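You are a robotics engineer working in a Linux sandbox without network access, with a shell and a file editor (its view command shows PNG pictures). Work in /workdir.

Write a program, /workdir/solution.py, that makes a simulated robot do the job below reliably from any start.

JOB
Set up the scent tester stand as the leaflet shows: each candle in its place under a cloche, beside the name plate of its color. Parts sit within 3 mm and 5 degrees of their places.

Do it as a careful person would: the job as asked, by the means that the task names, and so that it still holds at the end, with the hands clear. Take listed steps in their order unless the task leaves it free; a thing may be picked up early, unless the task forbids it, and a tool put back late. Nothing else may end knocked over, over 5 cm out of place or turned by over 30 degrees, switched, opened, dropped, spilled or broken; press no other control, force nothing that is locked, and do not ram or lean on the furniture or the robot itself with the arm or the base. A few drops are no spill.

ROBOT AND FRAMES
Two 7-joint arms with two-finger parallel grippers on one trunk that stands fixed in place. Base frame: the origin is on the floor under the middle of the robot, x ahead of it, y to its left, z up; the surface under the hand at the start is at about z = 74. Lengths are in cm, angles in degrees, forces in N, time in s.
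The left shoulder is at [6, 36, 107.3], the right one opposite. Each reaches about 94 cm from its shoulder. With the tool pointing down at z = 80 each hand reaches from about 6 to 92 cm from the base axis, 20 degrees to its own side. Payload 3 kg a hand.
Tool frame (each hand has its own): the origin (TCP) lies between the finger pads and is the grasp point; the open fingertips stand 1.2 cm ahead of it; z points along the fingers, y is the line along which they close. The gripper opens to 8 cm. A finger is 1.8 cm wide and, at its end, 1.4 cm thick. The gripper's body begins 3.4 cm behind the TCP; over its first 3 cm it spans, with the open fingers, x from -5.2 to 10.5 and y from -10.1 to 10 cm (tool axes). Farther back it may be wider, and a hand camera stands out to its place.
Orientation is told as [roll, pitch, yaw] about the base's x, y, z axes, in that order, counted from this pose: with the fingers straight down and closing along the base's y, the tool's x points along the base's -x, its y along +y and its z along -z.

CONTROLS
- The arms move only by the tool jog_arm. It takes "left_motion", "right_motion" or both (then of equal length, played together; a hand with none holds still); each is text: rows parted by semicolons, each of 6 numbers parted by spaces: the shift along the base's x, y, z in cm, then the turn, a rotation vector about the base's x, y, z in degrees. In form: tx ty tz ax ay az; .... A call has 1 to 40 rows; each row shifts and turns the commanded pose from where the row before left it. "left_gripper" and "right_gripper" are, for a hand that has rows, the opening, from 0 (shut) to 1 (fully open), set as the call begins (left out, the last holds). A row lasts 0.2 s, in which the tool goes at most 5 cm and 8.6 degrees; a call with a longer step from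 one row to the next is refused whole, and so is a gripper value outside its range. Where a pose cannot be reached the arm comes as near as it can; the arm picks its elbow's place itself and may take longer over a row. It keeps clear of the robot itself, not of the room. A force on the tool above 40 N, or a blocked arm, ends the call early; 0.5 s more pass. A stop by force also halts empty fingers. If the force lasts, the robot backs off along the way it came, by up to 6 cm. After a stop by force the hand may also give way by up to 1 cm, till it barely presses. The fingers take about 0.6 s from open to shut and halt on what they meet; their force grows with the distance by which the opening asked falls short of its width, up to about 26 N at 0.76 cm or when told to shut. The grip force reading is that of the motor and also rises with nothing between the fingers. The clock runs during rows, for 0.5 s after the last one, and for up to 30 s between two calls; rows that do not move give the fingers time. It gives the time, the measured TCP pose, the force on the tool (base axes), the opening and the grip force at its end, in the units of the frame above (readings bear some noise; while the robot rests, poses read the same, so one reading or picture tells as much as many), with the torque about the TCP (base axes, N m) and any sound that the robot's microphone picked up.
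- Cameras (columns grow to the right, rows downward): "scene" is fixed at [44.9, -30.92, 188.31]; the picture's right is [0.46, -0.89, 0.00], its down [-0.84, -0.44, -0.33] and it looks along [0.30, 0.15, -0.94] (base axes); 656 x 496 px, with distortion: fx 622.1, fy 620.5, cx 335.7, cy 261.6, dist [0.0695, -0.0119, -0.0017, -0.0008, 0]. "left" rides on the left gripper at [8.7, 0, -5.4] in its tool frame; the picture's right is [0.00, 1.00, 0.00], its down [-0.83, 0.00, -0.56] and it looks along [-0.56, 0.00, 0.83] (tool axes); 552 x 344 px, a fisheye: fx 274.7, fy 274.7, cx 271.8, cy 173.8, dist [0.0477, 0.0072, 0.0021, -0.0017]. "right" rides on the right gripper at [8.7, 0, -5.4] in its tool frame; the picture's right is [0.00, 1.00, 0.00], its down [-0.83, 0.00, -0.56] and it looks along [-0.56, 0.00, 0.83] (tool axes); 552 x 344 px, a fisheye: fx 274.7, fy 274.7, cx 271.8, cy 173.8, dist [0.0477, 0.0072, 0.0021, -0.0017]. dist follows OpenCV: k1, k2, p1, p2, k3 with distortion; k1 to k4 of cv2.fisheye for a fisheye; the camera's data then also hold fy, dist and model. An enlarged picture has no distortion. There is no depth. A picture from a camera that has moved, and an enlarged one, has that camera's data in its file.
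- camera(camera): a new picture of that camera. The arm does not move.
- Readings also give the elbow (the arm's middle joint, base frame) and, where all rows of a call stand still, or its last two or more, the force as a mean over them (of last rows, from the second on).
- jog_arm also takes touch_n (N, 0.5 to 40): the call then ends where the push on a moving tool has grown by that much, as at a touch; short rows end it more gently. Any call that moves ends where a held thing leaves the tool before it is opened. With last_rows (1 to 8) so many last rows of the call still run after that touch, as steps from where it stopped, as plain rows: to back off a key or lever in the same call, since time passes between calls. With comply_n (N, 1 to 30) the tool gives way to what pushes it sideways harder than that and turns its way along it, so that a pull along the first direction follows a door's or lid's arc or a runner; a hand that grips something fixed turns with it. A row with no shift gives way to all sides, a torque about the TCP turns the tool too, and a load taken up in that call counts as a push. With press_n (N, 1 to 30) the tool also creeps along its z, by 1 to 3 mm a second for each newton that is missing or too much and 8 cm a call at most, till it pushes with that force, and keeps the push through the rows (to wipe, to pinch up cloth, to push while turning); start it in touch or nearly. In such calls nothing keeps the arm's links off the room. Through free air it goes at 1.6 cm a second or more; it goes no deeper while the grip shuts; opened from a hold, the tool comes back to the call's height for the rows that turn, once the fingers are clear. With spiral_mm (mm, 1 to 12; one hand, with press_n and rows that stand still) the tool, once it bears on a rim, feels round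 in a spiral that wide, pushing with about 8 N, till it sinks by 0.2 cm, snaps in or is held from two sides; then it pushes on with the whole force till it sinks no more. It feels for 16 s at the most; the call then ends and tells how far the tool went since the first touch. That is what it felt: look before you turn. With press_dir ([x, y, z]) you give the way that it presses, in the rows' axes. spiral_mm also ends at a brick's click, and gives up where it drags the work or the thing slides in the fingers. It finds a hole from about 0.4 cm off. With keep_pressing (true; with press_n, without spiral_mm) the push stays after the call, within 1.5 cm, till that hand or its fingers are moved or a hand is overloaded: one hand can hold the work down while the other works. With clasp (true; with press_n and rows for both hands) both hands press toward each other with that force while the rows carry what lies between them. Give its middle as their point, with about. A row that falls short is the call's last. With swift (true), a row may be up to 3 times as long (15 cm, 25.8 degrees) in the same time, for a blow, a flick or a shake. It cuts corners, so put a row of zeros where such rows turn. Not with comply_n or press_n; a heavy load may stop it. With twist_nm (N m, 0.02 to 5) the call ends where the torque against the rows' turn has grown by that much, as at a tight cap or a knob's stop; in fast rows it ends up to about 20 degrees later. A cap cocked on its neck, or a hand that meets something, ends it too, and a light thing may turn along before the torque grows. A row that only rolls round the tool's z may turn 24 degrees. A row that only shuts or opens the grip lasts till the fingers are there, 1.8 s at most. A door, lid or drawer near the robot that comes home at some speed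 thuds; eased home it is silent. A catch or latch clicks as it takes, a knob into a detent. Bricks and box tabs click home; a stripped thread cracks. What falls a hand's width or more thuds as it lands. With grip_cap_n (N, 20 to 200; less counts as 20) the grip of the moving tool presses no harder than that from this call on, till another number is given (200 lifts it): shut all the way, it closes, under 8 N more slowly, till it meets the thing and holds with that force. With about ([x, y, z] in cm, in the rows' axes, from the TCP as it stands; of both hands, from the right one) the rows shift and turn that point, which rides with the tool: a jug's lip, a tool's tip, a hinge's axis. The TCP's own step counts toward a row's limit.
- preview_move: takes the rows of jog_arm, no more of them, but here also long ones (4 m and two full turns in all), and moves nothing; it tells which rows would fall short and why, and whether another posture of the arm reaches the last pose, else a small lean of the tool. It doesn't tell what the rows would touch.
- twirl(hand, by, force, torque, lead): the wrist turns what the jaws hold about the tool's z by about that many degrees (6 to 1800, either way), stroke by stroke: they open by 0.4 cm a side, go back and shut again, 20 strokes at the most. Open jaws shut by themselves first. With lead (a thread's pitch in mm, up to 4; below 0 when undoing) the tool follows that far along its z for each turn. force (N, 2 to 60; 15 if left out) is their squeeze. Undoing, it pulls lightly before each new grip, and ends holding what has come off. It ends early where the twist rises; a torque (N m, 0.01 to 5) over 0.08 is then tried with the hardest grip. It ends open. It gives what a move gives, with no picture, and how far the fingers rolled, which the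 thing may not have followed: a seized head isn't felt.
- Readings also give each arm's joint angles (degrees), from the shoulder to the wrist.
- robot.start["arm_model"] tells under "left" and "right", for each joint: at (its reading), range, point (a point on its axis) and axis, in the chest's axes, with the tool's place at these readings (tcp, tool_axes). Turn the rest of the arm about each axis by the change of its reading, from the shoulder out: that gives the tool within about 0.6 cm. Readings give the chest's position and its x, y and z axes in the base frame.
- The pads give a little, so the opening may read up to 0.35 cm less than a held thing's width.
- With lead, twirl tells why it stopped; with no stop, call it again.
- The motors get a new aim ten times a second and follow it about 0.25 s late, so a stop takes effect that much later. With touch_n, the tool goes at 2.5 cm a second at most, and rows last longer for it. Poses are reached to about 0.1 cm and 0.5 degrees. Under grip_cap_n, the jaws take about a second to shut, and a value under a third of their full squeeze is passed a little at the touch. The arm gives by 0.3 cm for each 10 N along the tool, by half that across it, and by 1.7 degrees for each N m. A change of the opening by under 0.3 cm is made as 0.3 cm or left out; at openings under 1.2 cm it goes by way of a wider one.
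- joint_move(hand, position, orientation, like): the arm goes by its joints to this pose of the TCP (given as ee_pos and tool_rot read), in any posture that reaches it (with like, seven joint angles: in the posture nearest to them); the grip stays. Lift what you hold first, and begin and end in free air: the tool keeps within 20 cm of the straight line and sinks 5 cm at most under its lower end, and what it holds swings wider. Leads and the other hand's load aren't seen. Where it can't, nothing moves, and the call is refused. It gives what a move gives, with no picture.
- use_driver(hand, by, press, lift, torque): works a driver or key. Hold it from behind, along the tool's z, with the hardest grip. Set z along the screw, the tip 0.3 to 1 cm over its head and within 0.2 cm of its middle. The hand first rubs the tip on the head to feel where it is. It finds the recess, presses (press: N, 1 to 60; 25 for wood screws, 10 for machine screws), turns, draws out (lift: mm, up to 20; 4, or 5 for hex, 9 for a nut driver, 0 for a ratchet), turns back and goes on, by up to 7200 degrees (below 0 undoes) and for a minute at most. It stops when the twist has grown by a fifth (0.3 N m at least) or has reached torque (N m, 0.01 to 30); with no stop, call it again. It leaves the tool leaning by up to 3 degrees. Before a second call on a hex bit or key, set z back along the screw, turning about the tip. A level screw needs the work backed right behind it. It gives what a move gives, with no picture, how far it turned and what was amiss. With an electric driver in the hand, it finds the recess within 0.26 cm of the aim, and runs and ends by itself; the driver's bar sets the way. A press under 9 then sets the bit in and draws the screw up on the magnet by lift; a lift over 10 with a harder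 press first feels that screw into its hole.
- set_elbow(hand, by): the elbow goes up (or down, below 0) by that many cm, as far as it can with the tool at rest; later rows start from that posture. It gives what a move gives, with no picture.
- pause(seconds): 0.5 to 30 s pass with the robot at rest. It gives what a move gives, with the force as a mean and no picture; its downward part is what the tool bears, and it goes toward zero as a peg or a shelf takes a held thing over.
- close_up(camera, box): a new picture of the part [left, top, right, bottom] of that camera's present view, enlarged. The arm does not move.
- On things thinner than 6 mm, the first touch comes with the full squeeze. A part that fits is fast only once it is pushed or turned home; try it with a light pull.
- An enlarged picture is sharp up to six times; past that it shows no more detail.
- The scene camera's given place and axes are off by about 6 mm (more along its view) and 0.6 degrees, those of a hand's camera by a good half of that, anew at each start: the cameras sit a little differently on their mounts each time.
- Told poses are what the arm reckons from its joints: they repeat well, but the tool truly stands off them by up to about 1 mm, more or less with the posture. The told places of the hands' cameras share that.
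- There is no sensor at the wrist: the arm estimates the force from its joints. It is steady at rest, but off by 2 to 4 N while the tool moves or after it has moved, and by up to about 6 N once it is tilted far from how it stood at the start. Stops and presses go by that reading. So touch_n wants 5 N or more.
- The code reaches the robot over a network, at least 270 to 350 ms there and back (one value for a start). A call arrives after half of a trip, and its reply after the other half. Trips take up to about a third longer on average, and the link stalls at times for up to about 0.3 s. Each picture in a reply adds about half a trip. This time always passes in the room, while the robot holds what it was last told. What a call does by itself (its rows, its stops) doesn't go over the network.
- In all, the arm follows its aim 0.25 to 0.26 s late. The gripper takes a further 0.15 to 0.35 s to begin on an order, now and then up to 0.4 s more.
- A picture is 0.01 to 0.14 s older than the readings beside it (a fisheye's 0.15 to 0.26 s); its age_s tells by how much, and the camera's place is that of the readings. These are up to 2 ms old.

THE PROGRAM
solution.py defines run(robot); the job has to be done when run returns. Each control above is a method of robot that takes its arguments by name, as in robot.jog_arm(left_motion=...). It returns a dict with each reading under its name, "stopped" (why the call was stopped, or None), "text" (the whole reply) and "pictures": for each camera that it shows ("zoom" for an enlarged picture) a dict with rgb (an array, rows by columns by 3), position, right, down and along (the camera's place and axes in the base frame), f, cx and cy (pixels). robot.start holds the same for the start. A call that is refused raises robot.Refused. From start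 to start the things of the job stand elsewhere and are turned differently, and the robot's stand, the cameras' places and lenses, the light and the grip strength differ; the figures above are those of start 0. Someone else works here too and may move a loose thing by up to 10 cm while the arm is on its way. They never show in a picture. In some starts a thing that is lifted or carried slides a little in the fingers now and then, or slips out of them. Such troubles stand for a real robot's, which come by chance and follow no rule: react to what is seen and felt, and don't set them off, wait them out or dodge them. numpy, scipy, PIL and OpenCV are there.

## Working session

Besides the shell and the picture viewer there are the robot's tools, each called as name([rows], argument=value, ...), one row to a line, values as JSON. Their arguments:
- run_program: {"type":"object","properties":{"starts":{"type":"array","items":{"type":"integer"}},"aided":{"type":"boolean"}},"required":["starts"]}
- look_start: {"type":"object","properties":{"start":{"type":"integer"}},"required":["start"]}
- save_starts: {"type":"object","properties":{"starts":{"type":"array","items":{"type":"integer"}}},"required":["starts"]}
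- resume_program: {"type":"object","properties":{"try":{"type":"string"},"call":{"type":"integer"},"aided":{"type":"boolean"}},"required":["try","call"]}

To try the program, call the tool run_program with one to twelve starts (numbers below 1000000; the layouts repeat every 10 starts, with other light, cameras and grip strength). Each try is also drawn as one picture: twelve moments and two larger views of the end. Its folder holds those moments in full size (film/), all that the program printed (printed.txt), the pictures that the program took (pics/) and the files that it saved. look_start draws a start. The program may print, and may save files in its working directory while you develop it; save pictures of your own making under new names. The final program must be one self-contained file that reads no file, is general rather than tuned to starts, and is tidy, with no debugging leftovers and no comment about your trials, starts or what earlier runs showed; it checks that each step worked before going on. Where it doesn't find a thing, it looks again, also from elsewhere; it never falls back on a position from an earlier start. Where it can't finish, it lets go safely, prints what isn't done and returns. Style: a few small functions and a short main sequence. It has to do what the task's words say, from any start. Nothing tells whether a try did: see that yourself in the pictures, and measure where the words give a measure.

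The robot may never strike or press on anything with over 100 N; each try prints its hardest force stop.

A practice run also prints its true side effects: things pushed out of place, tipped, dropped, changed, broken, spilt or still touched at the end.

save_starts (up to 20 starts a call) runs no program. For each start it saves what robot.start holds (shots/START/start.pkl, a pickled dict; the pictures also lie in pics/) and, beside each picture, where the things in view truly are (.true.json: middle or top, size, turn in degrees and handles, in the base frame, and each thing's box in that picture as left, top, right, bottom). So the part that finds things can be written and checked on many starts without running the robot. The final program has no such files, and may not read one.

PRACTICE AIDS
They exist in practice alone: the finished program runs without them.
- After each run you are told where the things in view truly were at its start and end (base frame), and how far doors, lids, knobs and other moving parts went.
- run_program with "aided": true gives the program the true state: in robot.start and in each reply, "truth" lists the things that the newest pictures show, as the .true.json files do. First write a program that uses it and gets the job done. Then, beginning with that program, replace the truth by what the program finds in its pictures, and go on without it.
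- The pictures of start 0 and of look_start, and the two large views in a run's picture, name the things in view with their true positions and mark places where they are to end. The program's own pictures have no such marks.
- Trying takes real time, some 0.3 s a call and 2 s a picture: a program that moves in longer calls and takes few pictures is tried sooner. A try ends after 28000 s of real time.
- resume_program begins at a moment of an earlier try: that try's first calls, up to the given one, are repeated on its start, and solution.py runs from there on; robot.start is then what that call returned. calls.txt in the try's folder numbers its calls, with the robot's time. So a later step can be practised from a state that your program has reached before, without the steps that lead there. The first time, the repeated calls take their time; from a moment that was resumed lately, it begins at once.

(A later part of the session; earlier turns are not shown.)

run_program(starts=[220,221,222,223,224,225,226,227,228,229], aided=true)

```text
start 220: the program ran to its end; ended at 916 s after 307 calls; force stops 0; side effects: none; picture: runs/035_start220/film.png
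truly, at the start (base frame, cm): walnut stand base middle [71.8, -13.9, 74.8], turned -93.0 degrees; stepped side middle [75.4, -49.3, 83.5], turned -90.0 degrees; stepped side middle [75.4, -55.7, 83.5], turned -90.0 degrees; tester tier middle [78.2, 20.3, 74.6], turned -4.0 degrees; tester tier middle [82.9, 33.9, 74.6], turned 175.0 degrees; header board middle [90.9, -14.0, 76.9], turned -90.0 degrees; purple tester candle middle [75.0, 8.9, 75.2], turned -95.0 degrees; glass cloche middle [62.0, -33.4, 77.2], turned -96.0 degrees; purple name plate middle [79.3, 5.5, 76.6], turned -90.0 degrees; green tester candle middle [61.3, 12.1, 75.2], turned -40.0 degrees; glass cloche middle [58.4, -42.0, 77.2], turned -83.0 degrees; green name plate middle [84.5, 5.5, 76.6], turned -90.0 degrees; yellow tester candle middle [66.7, 4.9, 75.2], turned 14.0 degrees; glass cloche middle [80.8, -37.5, 77.2], turned -81.0 degrees; yellow name plate middle [79.3, 12.1, 76.6], turned -90.0 degrees; pink tester candle middle [60.7, 4.4, 75.2], turned 89.0 degrees
truly, at the end (base frame, cm): walnut stand base middle [66.9, -13.9, 74.8], turned -90.0 degrees; stepped side middle [75.4, -49.3, 83.5], turned -90.0 degrees; stepped side middle [75.4, -55.7, 83.5], turned -90.0 degrees; tester tier middle [78.2, 20.3, 74.6], turned -4.0 degrees; tester tier middle [82.9, 33.9, 74.6], turned 175.0 degrees; header board middle [86.8, -13.8, 74.3], turned -90.0 degrees; purple tester candle middle [75.0, 8.9, 75.2], turned -95.0 degrees; glass cloche middle [62.0, -33.4, 77.2], turned -96.0 degrees; purple name plate middle [79.3, 5.5, 76.6], turned -90.0 degrees; green tester candle middle [61.3, 12.1, 75.2], turned -40.0 degrees; glass cloche middle [58.4, -42.0, 77.2], turned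 -83.0 degrees; green name plate middle [84.5, 5.5, 76.6], turned -90.0 degrees; yellow tester candle middle [66.7, 4.9, 75.2], turned 14.0 degrees; glass cloche middle [80.8, -37.5, 77.2], turned -81.0 degrees; yellow name plate middle [79.3, 12.1, 76.6], turned -90.0 degrees; pink tester candle middle [60.7, 4.4, 75.2], turned 89.0 degrees
Trying again: the header is not in the fingers.
Trying again: the fingers missed the header.
Trying again: there is no way to move the header.
Trying again: the fingers missed the header.
Trying again: the fingers missed the header.
Trying again: the fingers missed the header.
Trying again: the fingers missed the header.
Not finished: the header could not be moved. In place: base.

start 221: the program ran to its end; ended at 555 s after 173 calls; force stops 1, the hardest at 48 N; side effects: none; picture: runs/035_start221/film.png
truly, at the start (base frame, cm): walnut stand base middle [75.7, -10.0, 74.8], turned -89.0 degrees; stepped side middle [75.4, -44.3, 83.5], turned -90.0 degrees; stepped side middle [75.4, -50.7, 83.5], turned -90.0 degrees; tester tier middle [72.4, 25.2, 74.6], turned 2.0 degrees; tester tier middle [81.9, 43.3, 74.6], turned 32.0 degrees; header board middle [90.9, -9.0, 76.9], turned -90.0 degrees; purple tester candle middle [74.9, 17.2, 75.2], turned -79.0 degrees; glass cloche middle [59.2, -27.5, 77.2], turned 176.0 degrees; purple name plate middle [79.3, 10.5, 76.6], turned -90.0 degrees; green tester candle middle [69.0, 17.4, 75.2], turned -178.0 degrees; glass cloche middle [62.8, -35.5, 77.2], turned -49.0 degrees; green name plate middle [84.5, 10.5, 76.6], turned -90.0 degrees; yellow tester candle middle [71.1, 8.6, 75.2], turned -44.0 degrees; glass cloche middle [86.0, -30.6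, 77.2], turned -108.0 degrees; yellow name plate middle [79.3, 17.1, 76.6], turned -90.0 degrees; pink tester candle middle [60.1, 7.6, 75.2], turned 98.0 degrees
truly, at the end (base frame, cm): walnut stand base middle [66.7, -10.0, 74.8], turned -89.0 degrees; stepped side middle [75.4, -44.3, 83.5], turned -90.0 degrees; stepped side middle [75.4, -50.7, 83.5], turned -90.0 degrees; tester tier middle [72.4, 25.2, 74.6], turned 2.0 degrees; tester tier middle [81.9, 43.3, 74.6], turned 32.0 degrees; header board middle [86.3, -10.0, 74.3], turned -90.0 degrees; purple tester candle middle [74.9, 17.2, 75.2], turned -79.0 degrees; glass cloche middle [59.2, -27.5, 77.2], turned 176.0 degrees; purple name plate middle [79.3, 10.5, 76.6], turned -90.0 degrees; green tester candle middle [69.0, 17.4, 75.2], turned -178.0 degrees; glass cloche middle [62.8, -35.5, 77.2], turned -49.0 degrees; green name plate middle [84.5, 10.5, 76.6], turned -90.0 degrees; yellow tester candle middle [71.1, 8.6, 75.2], turned -44.0 degrees; glass cloche middle [86.0, -30.6, 77.2], turned -108.0 degrees; yellow name plate middle [79.3, 17.1, 76.6], turned -90.0 degrees; pink tester candle middle [60.1, 7.6, 75.2], turned 98.0 degrees
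Trying again: the header is not in the fingers.
Trying again: the header is not in the fingers.
Trying again: the fingers missed the header.
Trying again: the fingers met something at the header.
Trying again: there is no way to move the header.
Trying again: there is no way to move the header.
Trying again: there is no way to move the header.
Not finished: the header could not be moved. In place: base.

start 222: the program ran to its end; ended at 1148 s after 371 calls; force stops 1, the hardest at 60 N; side effects: none; picture: runs/035_start222/film.png
truly, at the start (base frame, cm): walnut stand base middle [75.5, -9.4, 74.8], turned -85.0 degrees; stepped side middle [75.4, -44.3, 83.5], turned -90.0 degrees; stepped side middle [75.4, -50.7, 83.5], turned -90.0 degrees; tester tier middle [76.5, 25.4, 74.6], turned 3.0 degrees; tester tier middle [75.3, 40.9, 74.6], turned 29.0 degrees; header board middle [90.9, -9.0, 76.9], turned -90.0 degrees; purple tester candle middle [73.4, 15.4, 75.2], turned -103.0 degrees; glass cloche middle [59.0, -25.2, 77.2], turned 2.0 degrees; purple name plate middle [79.3, 10.5, 76.6], turned -90.0 degrees; green tester candle middle [62.7, 14.9, 75.2], turned -103.0 degrees; glass cloche middle [61.7, -37.4, 77.2], turned 156.0 degrees; green name plate middle [84.5, 10.5, 76.6], turned -90.0 degrees; yellow tester candle middle [72.1, 9.4, 75.2], turned 7.0 degrees; glass cloche middle [86.5, -28.9, 77.2], turned -87.0 degrees; yellow name plate middle [79.3, 17.1, 76.6], turned -90.0 degrees; pink tester candle middle [56.5, 7.8, 75.2], turned 91.0 degrees
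truly, at the end (base frame, cm): walnut stand base middle [67.0, -9.3, 74.8], turned -90.0 degrees; stepped side middle [75.4, -44.3, 83.5], turned -90.0 degrees; stepped side middle [75.4, -50.7, 83.5], turned -90.0 degrees; tester tier middle [76.5, 25.4, 74.6], turned 3.0 degrees; tester tier middle [75.3, 40.9, 74.6], turned 29.0 degrees; header board middle [83.6, -9.1, 74.3], turned -90.0 degrees; purple tester candle middle [73.4, 15.4, 75.2], turned -103.0 degrees; glass cloche middle [71.1, -33.4, 77.2], turned -12.0 degrees; purple name plate middle [79.3, 10.5, 76.6], turned -90.0 degrees; green tester candle middle [62.7, 14.9, 75.2], turned -103.0 degrees; glass cloche middle [61.7, -37.4, 77.2], turned 156.0 degrees; green name plate middle [84.5, 10.5, 76.6], turned -90.0 degrees; yellow tester candle middle [72.1, 9.4, 75.2], turned 7.0 degrees; glass cloche middle [86.5, -28.9, 77.2], turned -87.0 degrees; yellow name plate middle [79.3, 17.1, 76.6], turned -90.0 degrees; pink tester candle middle [56.5, 7.8, 75.2], turned 91.0 degrees
Trying again: the fingers missed the cloche.
Trying again: the right hand was held up on its way.
Trying again: the fingers missed the header.
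Trying again: the fingers missed the header.
Trying again: the fingers missed the header.
Trying again: the fingers missed the header.
Trying again: the fingers missed the header.
Trying again: the fingers missed the header.
Not finished: the header could not be moved. In place: base.

start 223: the program ran to its end; ended at 4078 s after 1276 calls; force stops 0; side effects: none; picture: runs/035_start223/film.png
truly, at the start (base frame, cm): walnut stand base middle [72.8, -15.4, 74.8], turned -90.0 degrees; stepped side middle [75.4, -49.3, 83.5], turned -90.0 degrees; stepped side middle [75.4, -55.7, 83.5], turned -90.0 degrees; tester tier middle [77.4, 21.7, 74.6], turned 1.0 degrees; tester tier middle [78.0, 37.5, 74.6], turned 9.0 degrees; header board middle [90.9, -14.0, 76.9], turned -90.0 degrees; purple tester candle middle [74.3, 11.9, 75.2], turned -135.0 degrees; glass cloche middle [66.1, -34.2, 77.2], turned 90.0 degrees; purple name plate middle [79.3, 5.5, 76.6], turned -90.0 degrees; green tester candle middle [60.8, 9.1, 75.2], turned -2.0 degrees; glass cloche middle [61.5, -44.9, 77.2], turned 96.0 degrees; green name plate middle [84.5, 5.5, 76.6], turned -90.0 degrees; yellow tester candle middle [71.2, 2.6, 75.2], turned -112.0 degrees; glass cloche middle [83.1, -35.6, 77.2], turned -99.0 degrees; yellow name plate middle [79.3, 12.1, 76.6], turned -90.0 degrees; pink tester candle middle [60.4, 2.3, 75.2], turned 175.0 degrees
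truly, at the end (base frame, cm): walnut stand base middle [66.8, -15.5, 74.8], turned -90.0 degrees; stepped side middle [69.1, -3.5, 83.5], turned -90.0 degrees; stepped side middle [69.0, -27.5, 83.5], turned -90.0 degrees; tester tier middle [64.1, -15.5, 79.1], turned -90.0 degrees; tester tier middle [70.8, -15.6, 83.9], turned -90.0 degrees; header board middle [75.6, -15.5, 91.7], turned -90.0 degrees; purple tester candle middle [64.2, -7.3, 80.3], turned -150.0 degrees; glass cloche middle [64.2, -23.9, 82.9], turned 77.0 degrees; purple name plate middle [76.0, 7.5, 74.1], turned -90.0 degrees; glass cloche middle [68.1, 1.1, 76.1], turned 66.0 degrees; green name plate middle [64.1, -18.3, 80.9], turned -90.0 degrees; yellow tester candle middle [70.8, -7.2, 85.1], turned -60.0 degrees; glass cloche middle [89.8, -36.3, 77.2], turned -99.0 degrees; yellow name plate middle [70.8, -12.8, 85.7], turned -90.0 degrees; glass cloche middle [70.6, -23.9, 87.7], turned -158.0 degrees; pink name plate middle [70.7, -18.3, 85.7], turned -90.0 degrees
Trying again: the header does not sit right.
Trying again: INJECTED drop of green plate tilt 3.
Trying again: INJECTED drop of purple plate tilt 6.
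Trying again: there is no way to move the purple plate.
Trying again: there is no way to move the purple plate.
Trying again: there is no way to move the purple plate.
Trying again: there is no way to move the purple plate.
Trying again: there is no way to move the purple plate.
Trying again: there is no way to move the purple plate.
Trying again: there is no way to move the purple plate.
SKIP the purple plate could not be moved
Trying again: INJECTED drop of cloche tilt -42.
Trying again: there is no way to move the cloche.
Trying again: there is no way to move the cloche.
Trying again: there is no way to move the cloche.
Trying again: there is no way to move the cloche.
Trying again: there is no way to move the cloche.
Trying again: there is no way to move the cloche.
Trying again: there is no way to move the cloche.
SKIP the cloche could not be moved
Trying again: INJECTED drop of cloche tilt -8.
Trying again: there is no way to move the cloche.
Trying again: the fingers met something at the cup.
Trying again: the fingers met something at the cup.
Trying again: the fingers met something at the cup.
Trying again: the fingers met something at the cup.
Trying again: the fingers met something at the cup.
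Trying again: the fingers met something at the cup.
Trying again: the fingers met something at the cup.
SKIP the cup could not be moved
The stand is set up.

start 224: the program ran to its end; ended at 2878 s after 945 calls; force stops 1, the hardest at 44 N; side effects: bar cloche broken; picture: runs/035_start224/film.png
truly, at the start (base frame, cm): walnut stand base middle [74.7, -14.0, 74.8], turned -90.0 degrees; stepped side middle [75.4, -49.3, 83.5], turned -90.0 degrees; stepped side middle [75.4, -55.7, 83.5], turned -90.0 degrees; tester tier middle [76.3, 22.3, 74.6], turned 4.0 degrees; tester tier middle [70.9, 32.8, 74.6], turned -3.0 degrees; header board middle [90.9, -14.0, 76.9], turned -90.0 degrees; purple tester candle middle [71.9, 13.1, 75.2], turned -96.0 degrees; glass cloche middle [64.1, -35.6, 77.2], turned -95.0 degrees; purple name plate middle [79.3, 5.5, 76.6], turned -90.0 degrees; green tester candle middle [62.5, 12.3, 75.2], turned -55.0 degrees; glass cloche middle [62.6, -43.3, 77.2], turned -19.0 degrees; green name plate middle [84.5, 5.5, 76.6], turned -90.0 degrees; yellow tester candle middle [69.4, 4.6, 75.2], turned -74.0 degrees; glass cloche middle [74.3, -33.3, 77.2], turned -88.0 degrees; yellow name plate middle [79.3, 12.1, 76.6], turned -90.0 degrees; pink tester candle middle [60.9, 4.6, 75.2], turned -161.0 degrees
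truly, at the end (base frame, cm): walnut stand base middle [67.0, -13.0, 74.8], turned -87.0 degrees; stepped side middle [68.7, -0.9, 83.5], turned -87.0 degrees; stepped side middle [69.8, -24.9, 83.5], turned -87.0 degrees; tester tier middle [64.2, -13.1, 79.1], turned -87.0 degrees; tester tier middle [70.9, -12.8, 83.9], turned -87.0 degrees; header board middle [75.7, -12.6, 91.7], turned -87.0 degrees; purple tester candle middle [63.9, -4.8, 80.3], turned -107.0 degrees; glass cloche middle [178.2, -630.1, -6000.1], turned -92.0 degrees; purple name plate middle [75.8, 8.5, 74.1], turned -90.0 degrees; glass cloche middle [70.5, -4.4, 87.7], turned -16.0 degrees; green name plate middle [64.4, -15.9, 80.9], turned -87.0 degrees; yellow tester candle middle [70.5, -4.4, 85.1], turned -25.0 degrees; glass cloche middle [64.7, -21.4, 82.9], turned -82.0 degrees; yellow name plate middle [70.8, -9.9, 85.7], turned -87.0 degrees; pink tester candle middle [71.2, -21.1, 85.1], turned -90.0 degrees; glass cloche middle [71.3, -21.1, 87.7], turned -110.0 degrees
Trying again: INJECTED drop of purple plate tilt 8.
Trying again: the left hand was held up on its way.
Trying again: there is no way to move the purple plate.
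Trying again: there is no way to move the purple plate.
Trying again: there is no way to move the purple plate.
Trying again: there is no way to move the purple plate.
Trying again: there is no way to move the purple plate.
Trying again: there is no way to move the purple plate.
Trying again: there is no way to move the purple plate.
SKIP the purple plate could not be moved
Trying again: INJECTED drop of pink plate tilt 5.
Trying again: INJECTED drop of cloche tilt 42.
Trying again: INJECTED drop of cloche tilt 8.
Trying again: there is no way to move the cloche.
Trying again: there is no way to move the cloche.
Trying again: there is no way to move the cloche.
Trying again: there is no way to move the cloche.
Trying again: there is no way to move the cloche.
Trying again: there is no way to move the cloche.
Trying again: there is no way to move the cloche.
SKIP the cloche could not be moved
The stand is set up.

start 225: the program ran to its end; ended at 639 s after 201 calls; force stops 0; side effects: none; picture: runs/035_start225/film.png
truly, at the start (base frame, cm): walnut stand base middle [74.7, -9.0, 74.8], turned -90.0 degrees; stepped side middle [75.4, -44.3, 83.5], turned -90.0 degrees; stepped side middle [75.4, -50.7, 83.5], turned -90.0 degrees; tester tier middle [76.9, 25.6, 74.6], turned 4.0 degrees; tester tier middle [73.1, 40.1, 74.6], turned -171.0 degrees; header board middle [90.9, -9.0, 76.9], turned -90.0 degrees; purple tester candle middle [72.3, 16.6, 75.2], turned -81.0 degrees; glass cloche middle [64.0, -28.8, 77.2], turned -178.0 degrees; purple name plate middle [79.3, 10.5, 76.6], turned -90.0 degrees; green tester candle middle [61.5, 17.3, 75.2], turned -78.0 degrees; glass cloche middle [61.0, -41.0, 77.2], turned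 119.0 degrees; green name plate middle [84.5, 10.5, 76.6], turned -90.0 degrees; yellow tester candle middle [70.9, 8.6, 75.2], turned -88.0 degrees; glass cloche middle [73.1, -28.0, 77.2], turned 40.0 degrees; yellow name plate middle [79.3, 17.1, 76.6], turned -90.0 degrees; pink tester candle middle [62.9, 10.2, 75.2], turned -36.0 degrees
truly, at the end (base frame, cm): walnut stand base middle [66.9, -9.2, 74.8], turned -90.0 degrees; stepped side middle [75.4, -44.3, 83.5], turned -90.0 degrees; stepped side middle [75.4, -50.7, 83.5], turned -90.0 degrees; tester tier middle [76.9, 25.6, 74.6], turned 4.0 degrees; tester tier middle [73.1, 40.1, 74.6], turned -171.0 degrees; header board middle [84.5, -10.4, 74.3], turned -86.0 degrees; purple tester candle middle [72.3, 16.6, 75.2], turned -81.0 degrees; glass cloche middle [64.0, -28.8, 77.2], turned -178.0 degrees; purple name plate middle [79.3, 10.5, 76.6], turned -90.0 degrees; green tester candle middle [61.5, 17.3, 75.2], turned -78.0 degrees; glass cloche middle [61.0, -41.0, 77.2], turned 119.0 degrees; green name plate middle [84.5, 10.5, 76.6], turned -90.0 degrees; yellow tester candle middle [70.9, 8.6, 75.2], turned -88.0 degrees; glass cloche middle [73.1, -28.0, 77.2], turned 40.0 degrees; yellow name plate middle [79.3, 17.1, 76.6], turned -90.0 degrees; pink tester candle middle [62.9, 10.2, 75.2], turned -36.0 degrees
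Trying again: the header is not in the fingers.
Trying again: the fingers missed the header.
Trying again: the fingers missed the header.
Trying again: the fingers missed the header.
Trying again: the fingers missed the header.
Trying again: the fingers missed the header.
Trying again: the fingers missed the header.
Not finished: the header could not be moved. In place: base.

start 226: the program ran to its end; ended at 3221 s after 940 calls; force stops 2, the hardest at 46 N; side effects: bar cloche broken; picture: runs/035_start226/film.png
truly, at the start (base frame, cm): walnut stand base middle [74.7, -9.0, 74.8], turned -90.0 degrees; stepped side middle [75.4, -44.3, 83.5], turned -90.0 degrees; stepped side middle [75.4, -50.7, 83.5], turned -90.0 degrees; tester tier middle [81.1, 28.5, 74.6], turned -2.0 degrees; tester tier middle [82.2, 44.5, 74.6], turned 153.0 degrees; header board middle [90.9, -9.0, 76.9], turned -90.0 degrees; purple tester candle middle [70.7, 17.4, 75.2], turned 72.0 degrees; glass cloche middle [59.1, -23.8, 77.2], turned -102.0 degrees; purple name plate middle [79.3, 10.5, 76.6], turned -90.0 degrees; green tester candle middle [61.3, 19.2, 75.2], turned -44.0 degrees; glass cloche middle [66.9, -35.4, 77.2], turned -83.0 degrees; green name plate middle [84.5, 10.5, 76.6], turned -90.0 degrees; yellow tester candle middle [65.4, 8.9, 75.2], turned 177.0 degrees; glass cloche middle [78.2, -27.5, 77.2], turned 176.0 degrees; yellow name plate middle [79.3, 17.1, 76.6], turned -90.0 degrees; pink tester candle middle [59.4, 1.1, 75.2], turned 32.0 degrees
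truly, at the end (base frame, cm): walnut stand base middle [66.7, -9.2, 74.8], turned -91.0 degrees; stepped side middle [69.2, 2.8, 83.5], turned -91.0 degrees; stepped side middle [68.8, -21.2, 83.5], turned -91.0 degrees; tester tier middle [64.0, -9.2, 79.1], turned -91.0 degrees; tester tier middle [70.7, -9.3, 83.9], turned 89.0 degrees; header board middle [75.4, -9.3, 91.7], turned -91.0 degrees; purple tester candle middle [64.2, -0.9, 80.3], turned 56.0 degrees; glass cloche middle [173.5, -625.2, -6003.0], turned -61.0 degrees; purple name plate middle [64.1, -6.4, 80.9], turned -91.0 degrees; glass cloche middle [70.5, -17.6, 87.7], turned -68.0 degrees; green name plate middle [64.0, -12.0, 80.9], turned -91.0 degrees; yellow tester candle middle [70.9, -1.0, 85.1], turned -154.0 degrees; glass cloche middle [63.9, -17.4, 82.9], turned -155.0 degrees; yellow name plate middle [70.8, -6.5, 85.7], turned 89.0 degrees; glass cloche middle [73.3, -37.1, 76.1], turned -94.0 degrees; pink name plate middle [70.7, -12.1, 85.7], turned 89.0 degrees
Trying again: the header is not in the fingers.
Trying again: INJECTED drop of pink plate tilt -5.
Trying again: INJECTED drop of yellow plate tilt -3.
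Trying again: INJECTED drop of cloche tilt 8.
Trying again: there is no way to move the cloche.
Trying again: there is no way to move the cloche.
Trying again: there is no way to move the cloche.
Trying again: there is no way to move the cloche.
Trying again: there is no way to move the cloche.
Trying again: there is no way to move the cloche.
Trying again: there is no way to move the cloche.
SKIP the cloche could not be moved
Trying again: INJECTED drop of cloche tilt -42.
Trying again: there is no way to move the cloche.
Trying again: there is no way to move the cloche.
Trying again: there is no way to move the cloche.
Trying again: there is no way to move the cloche.
Trying again: there is no way to move the cloche.
Trying again: there is no way to move the cloche.
Trying again: there is no way to move the cloche.
SKIP the cloche could not be moved
The stand is set up.

start 227: the program ran to its end; ended at 3131 s after 1041 calls; force stops 1, the hardest at 42 N; side effects: none; picture: runs/035_start227/film.png
truly, at the start (base frame, cm): walnut stand base middle [74.7, -19.0, 74.8], turned -90.0 degrees; stepped side middle [75.4, -54.3, 83.5], turned -90.0 degrees; stepped side middle [75.4, -60.7, 83.5], turned -90.0 degrees; tester tier middle [74.4, 15.2, 74.6], turned 0.0 degrees; tester tier middle [74.6, 32.4, 74.6], turned -146.0 degrees; header board middle [90.9, -19.0, 76.9], turned -90.0 degrees; purple tester candle middle [64.8, 8.3, 75.2], turned -91.0 degrees; glass cloche middle [60.0, -38.5, 77.2], turned 99.0 degrees; purple name plate middle [79.3, 0.5, 76.6], turned -90.0 degrees; green tester candle middle [59.3, 6.4, 75.2], turned 176.0 degrees; glass cloche middle [59.9, -48.6, 77.2], turned -177.0 degrees; green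 name plate middle [84.5, 0.5, 76.6], turned -90.0 degrees; yellow tester candle middle [74.5, 3.7, 75.2], turned -107.0 degrees; glass cloche middle [81.7, -38.1, 77.2], turned -95.0 degrees; yellow name plate middle [79.3, 7.1, 76.6], turned -90.0 degrees; pink tester candle middle [62.2, -0.5, 75.2], turned -39.0 degrees
truly, at the end (base frame, cm): walnut stand base middle [65.5, -18.6, 74.8], turned -94.0 degrees; stepped side middle [68.6, -6.8, 83.5], turned -94.0 degrees; stepped side middle [66.8, -30.7, 83.5], turned -94.0 degrees; tester tier middle [62.7, -18.4, 79.1], turned -95.0 degrees; tester tier middle [69.4, -18.9, 83.9], turned 85.0 degrees; header board middle [74.2, -19.2, 91.7], turned -94.0 degrees; glass cloche middle [62.1, -26.5, 82.9], turned 109.0 degrees; purple name plate middle [63.0, -15.6, 80.9], turned -95.0 degrees; glass cloche middle [70.0, -10.6, 87.7], turned -166.0 degrees; green name plate middle [82.0, -1.6, 75.5], turned -88.0 degrees; yellow tester candle middle [70.1, -10.7, 85.1], turned -112.0 degrees; glass cloche middle [63.6, -10.1, 82.9], turned 116.0 degrees; yellow name plate middle [69.6, -16.1, 85.7], turned 85.0 degrees; pink tester candle middle [68.6, -27.1, 85.1], turned 31.0 degrees; glass cloche middle [68.7, -27.2, 87.7], turned 131.0 degrees; pink name plate middle [69.1, -21.7, 85.7], turned -94.0 degrees
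Trying again: INJECTED drop of green plate tilt 5.
Trying again: there is no way to move the green plate.
Trying again: there is no way to move the green plate.
Trying again: there is no way to move the green plate.
Trying again: there is no way to move the green plate.
Trying again: there is no way to move the green plate.
Trying again: there is no way to move the green plate.
Trying again: there is no way to move the green plate.
SKIP the green plate could not be moved
Trying again: INJECTED drop of yellow plate tilt 2.
Trying again: the yellow plate does not sit right.
Trying again: INJECTED drop of cloche tilt -42.
Trying again: there is no way to move the cloche.
Trying again: there is no way to move the cloche.
Trying again: there is no way to move the cloche.
Trying again: there is no way to move the cloche.
Trying again: the cloche is not in the fingers.
Trying again: the cloche is not in the fingers.
Trying again: INJECTED drop of cloche tilt 8.
Trying again: the cloche does not go home.
Trying again: the cloche is not where it was.
The stand is set up.

start 228: the program ran to its end; ended at 520 s after 157 calls; force stops 1, the hardest at 54 N; side effects: none; picture: runs/035_start228/film.png
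truly, at the start (base frame, cm): walnut stand base middle [70.2, -17.6, 74.8], turned 174.0 degrees; stepped side middle [75.4, -54.3, 83.5], turned -90.0 degrees; stepped side middle [75.4, -60.7, 83.5], turned -90.0 degrees; tester tier middle [74.7, 16.3, 74.6], turned 1.0 degrees; tester tier middle [83.4, 29.9, 74.6], turned -171.0 degrees; header board middle [90.9, -19.0, 76.9], turned -90.0 degrees; purple tester candle middle [73.0, 8.3, 75.2], turned -179.0 degrees; glass cloche middle [62.3, -39.9, 77.2], turned 6.0 degrees; purple name plate middle [79.3, 0.5, 76.6], turned -90.0 degrees; green tester candle middle [65.5, 3.2, 75.2], turned -115.0 degrees; glass cloche middle [61.4, -55.8, 77.2], turned 116.0 degrees; green name plate middle [84.5, 0.5, 76.6], turned -90.0 degrees; yellow tester candle middle [72.3, -0.2, 75.2], turned -95.0 degrees; glass cloche middle [81.5, -37.2, 77.2], turned -87.0 degrees; yellow name plate middle [79.3, 7.1, 76.6], turned -90.0 degrees; pink tester candle middle [59.0, 1.0, 75.2], turned -104.0 degrees
truly, at the end (base frame, cm): walnut stand base middle [66.9, -19.1, 74.8], turned -91.0 degrees; stepped side middle [75.4, -54.3, 83.5], turned -90.0 degrees; stepped side middle [75.4, -60.7, 83.5], turned -90.0 degrees; tester tier middle [74.7, 16.3, 74.6], turned 1.0 degrees; tester tier middle [83.4, 29.9, 74.6], turned -171.0 degrees; header board middle [90.9, -11.1, 77.7], turned -90.0 degrees; purple tester candle middle [73.0, 8.3, 75.2], turned -179.0 degrees; glass cloche middle [62.3, -39.9, 77.2], turned 6.0 degrees; purple name plate middle [79.3, 0.5, 76.6], turned -90.0 degrees; green tester candle middle [65.5, 3.2, 75.2], turned -115.0 degrees; glass cloche middle [61.4, -55.8, 77.2], turned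 116.0 degrees; green name plate middle [84.5, 0.5, 76.6], turned -90.0 degrees; yellow tester candle middle [61.9, 28.4, 75.2], turned -79.0 degrees; glass cloche middle [81.5, -37.2, 77.2], turned -87.0 degrees; yellow name plate middle [79.3, 7.1, 76.6], turned -90.0 degrees; pink tester candle middle [59.0, 1.0, 75.2], turned -104.0 degrees
Trying again: the right hand was held up on its way.
Trying again: the header is not in the fingers.
Trying again: the fingers missed the header.
Trying again: the fingers missed the header.
Trying again: there is no way to move the header.
Trying again: there is no way to move the header.
Trying again: there is no way to move the header.
Not finished: the header could not be moved. In place: base.

start 229: the program ran to its end; ended at 4141 s after 1290 calls; force stops 0; side effects: none; picture: runs/035_start229/film.png
truly, at the start (base frame, cm): walnut stand base middle [75.6, -14.5, 74.8], turned -88.0 degrees; stepped side middle [75.4, -49.3, 83.5], turned -90.0 degrees; stepped side middle [75.4, -55.7, 83.5], turned -90.0 degrees; tester tier middle [74.4, 20.2, 74.6], turned 0.0 degrees; tester tier middle [73.4, 32.5, 74.6], turned -175.0 degrees; header board middle [90.9, -14.0, 76.9], turned -90.0 degrees; purple tester candle middle [66.8, 12.5, 75.2], turned -75.0 degrees; glass cloche middle [59.5, -30.0, 77.2], turned 178.0 degrees; purple name plate middle [79.3, 5.5, 76.6], turned -90.0 degrees; green tester candle middle [60.5, 13.0, 75.2], turned -163.0 degrees; glass cloche middle [61.6, -38.9, 77.2], turned 79.0 degrees; green name plate middle [84.5, 5.5, 76.6], turned -90.0 degrees; yellow tester candle middle [65.0, 6.2, 75.2], turned -101.0 degrees; glass cloche middle [75.1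, -34.7, 77.2], turned -75.0 degrees; yellow name plate middle [79.3, 12.1, 76.6], turned -90.0 degrees; pink tester candle middle [71.3, 6.0, 75.2], turned -67.0 degrees
truly, at the end (base frame, cm): walnut stand base middle [66.7, -14.7, 74.8], turned -91.0 degrees; stepped side middle [69.0, -2.7, 83.5], turned -90.0 degrees; stepped side middle [68.8, -26.7, 83.5], turned -90.0 degrees; tester tier middle [64.0, -14.7, 79.1], turned -90.0 degrees; tester tier middle [70.7, -14.7, 83.9], turned 90.0 degrees; header board middle [75.4, -14.8, 91.7], turned -90.0 degrees; glass cloche middle [70.7, -6.4, 87.7], turned 176.0 degrees; purple name plate middle [64.0, -11.9, 80.9], turned 89.0 degrees; glass cloche middle [64.1, -6.4, 82.9], turned 109.0 degrees; green name plate middle [87.3, 6.9, 74.9], turned -90.0 degrees; yellow tester candle middle [70.7, -6.5, 85.1], turned -72.0 degrees; glass cloche middle [64.0, -22.9, 82.9], turned -121.0 degrees; yellow name plate middle [70.7, -12.0, 85.7], turned -91.0 degrees; pink tester candle middle [70.6, -23.1, 85.1], turned 22.0 degrees; glass cloche middle [70.7, -23.1, 87.7], turned -60.0 degrees; pink name plate middle [70.6, -17.5, 85.7], turned -90.0 degrees
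Trying again: INJECTED drop of green plate tilt 3.
Trying again: the green plate is not where it was.
Trying again: the fingers missed the green plate.
Trying again: there is no way to move the green plate.
Trying again: there is no way to move the green plate.
Trying again: the fingers missed the green plate.
Trying again: the fingers met something at the green plate.
Trying again: the fingers missed the green plate.
Trying again: the fingers missed the green plate.
Trying again: the fingers missed the green plate.
SKIP the green plate could not be moved
Trying again: INJECTED drop of purple plate tilt 0.
Trying again: INJECTED drop of cloche tilt 8.
Trying again: the cloche is not where it was.
Trying again: INJECTED drop of cloche tilt 42.
Trying again: the fingers met something at the cup.
Trying again: the fingers met something at the cup.
Trying again: the fingers met something at the cup.
Trying again: the fingers met something at the cup.
Trying again: the fingers met something at the cup.
Trying again: the fingers met something at the cup.
Trying again: the fingers met something at the cup.
SKIP the cup could not be moved
The stand is set up.
```

```bash
cd /workdir; ls; wc -l src/*; diff -r src src_033 | wc -l
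```

```text
build.py
devlog.py
dv.py
ed.py
ev.py
exp.py
exp2.py
exph.py
exph_mixed.py
fv.py
hl.sh
lg.sh
mk.sh
mo.py
mock.py
mv.py
pics
runs
shots
solution.py
src
src_031
src_033
start0
stat.py
t1.py
t10.py
t11.py
t12.py
t2.py
t3.py
t4.py
t5.py
t6.py
t7.py
t8.py
t9.py
tmp
vt.py
x1.py
x2.py
  239 src/a_geo.py
  128 src/b_fit.py
   84 src/c_search.py
  153 src/d_arm.py
  245 src/e_bench.py
  106 src/f_plan.py
  289 src/g_job.py
 1244 total
443
```

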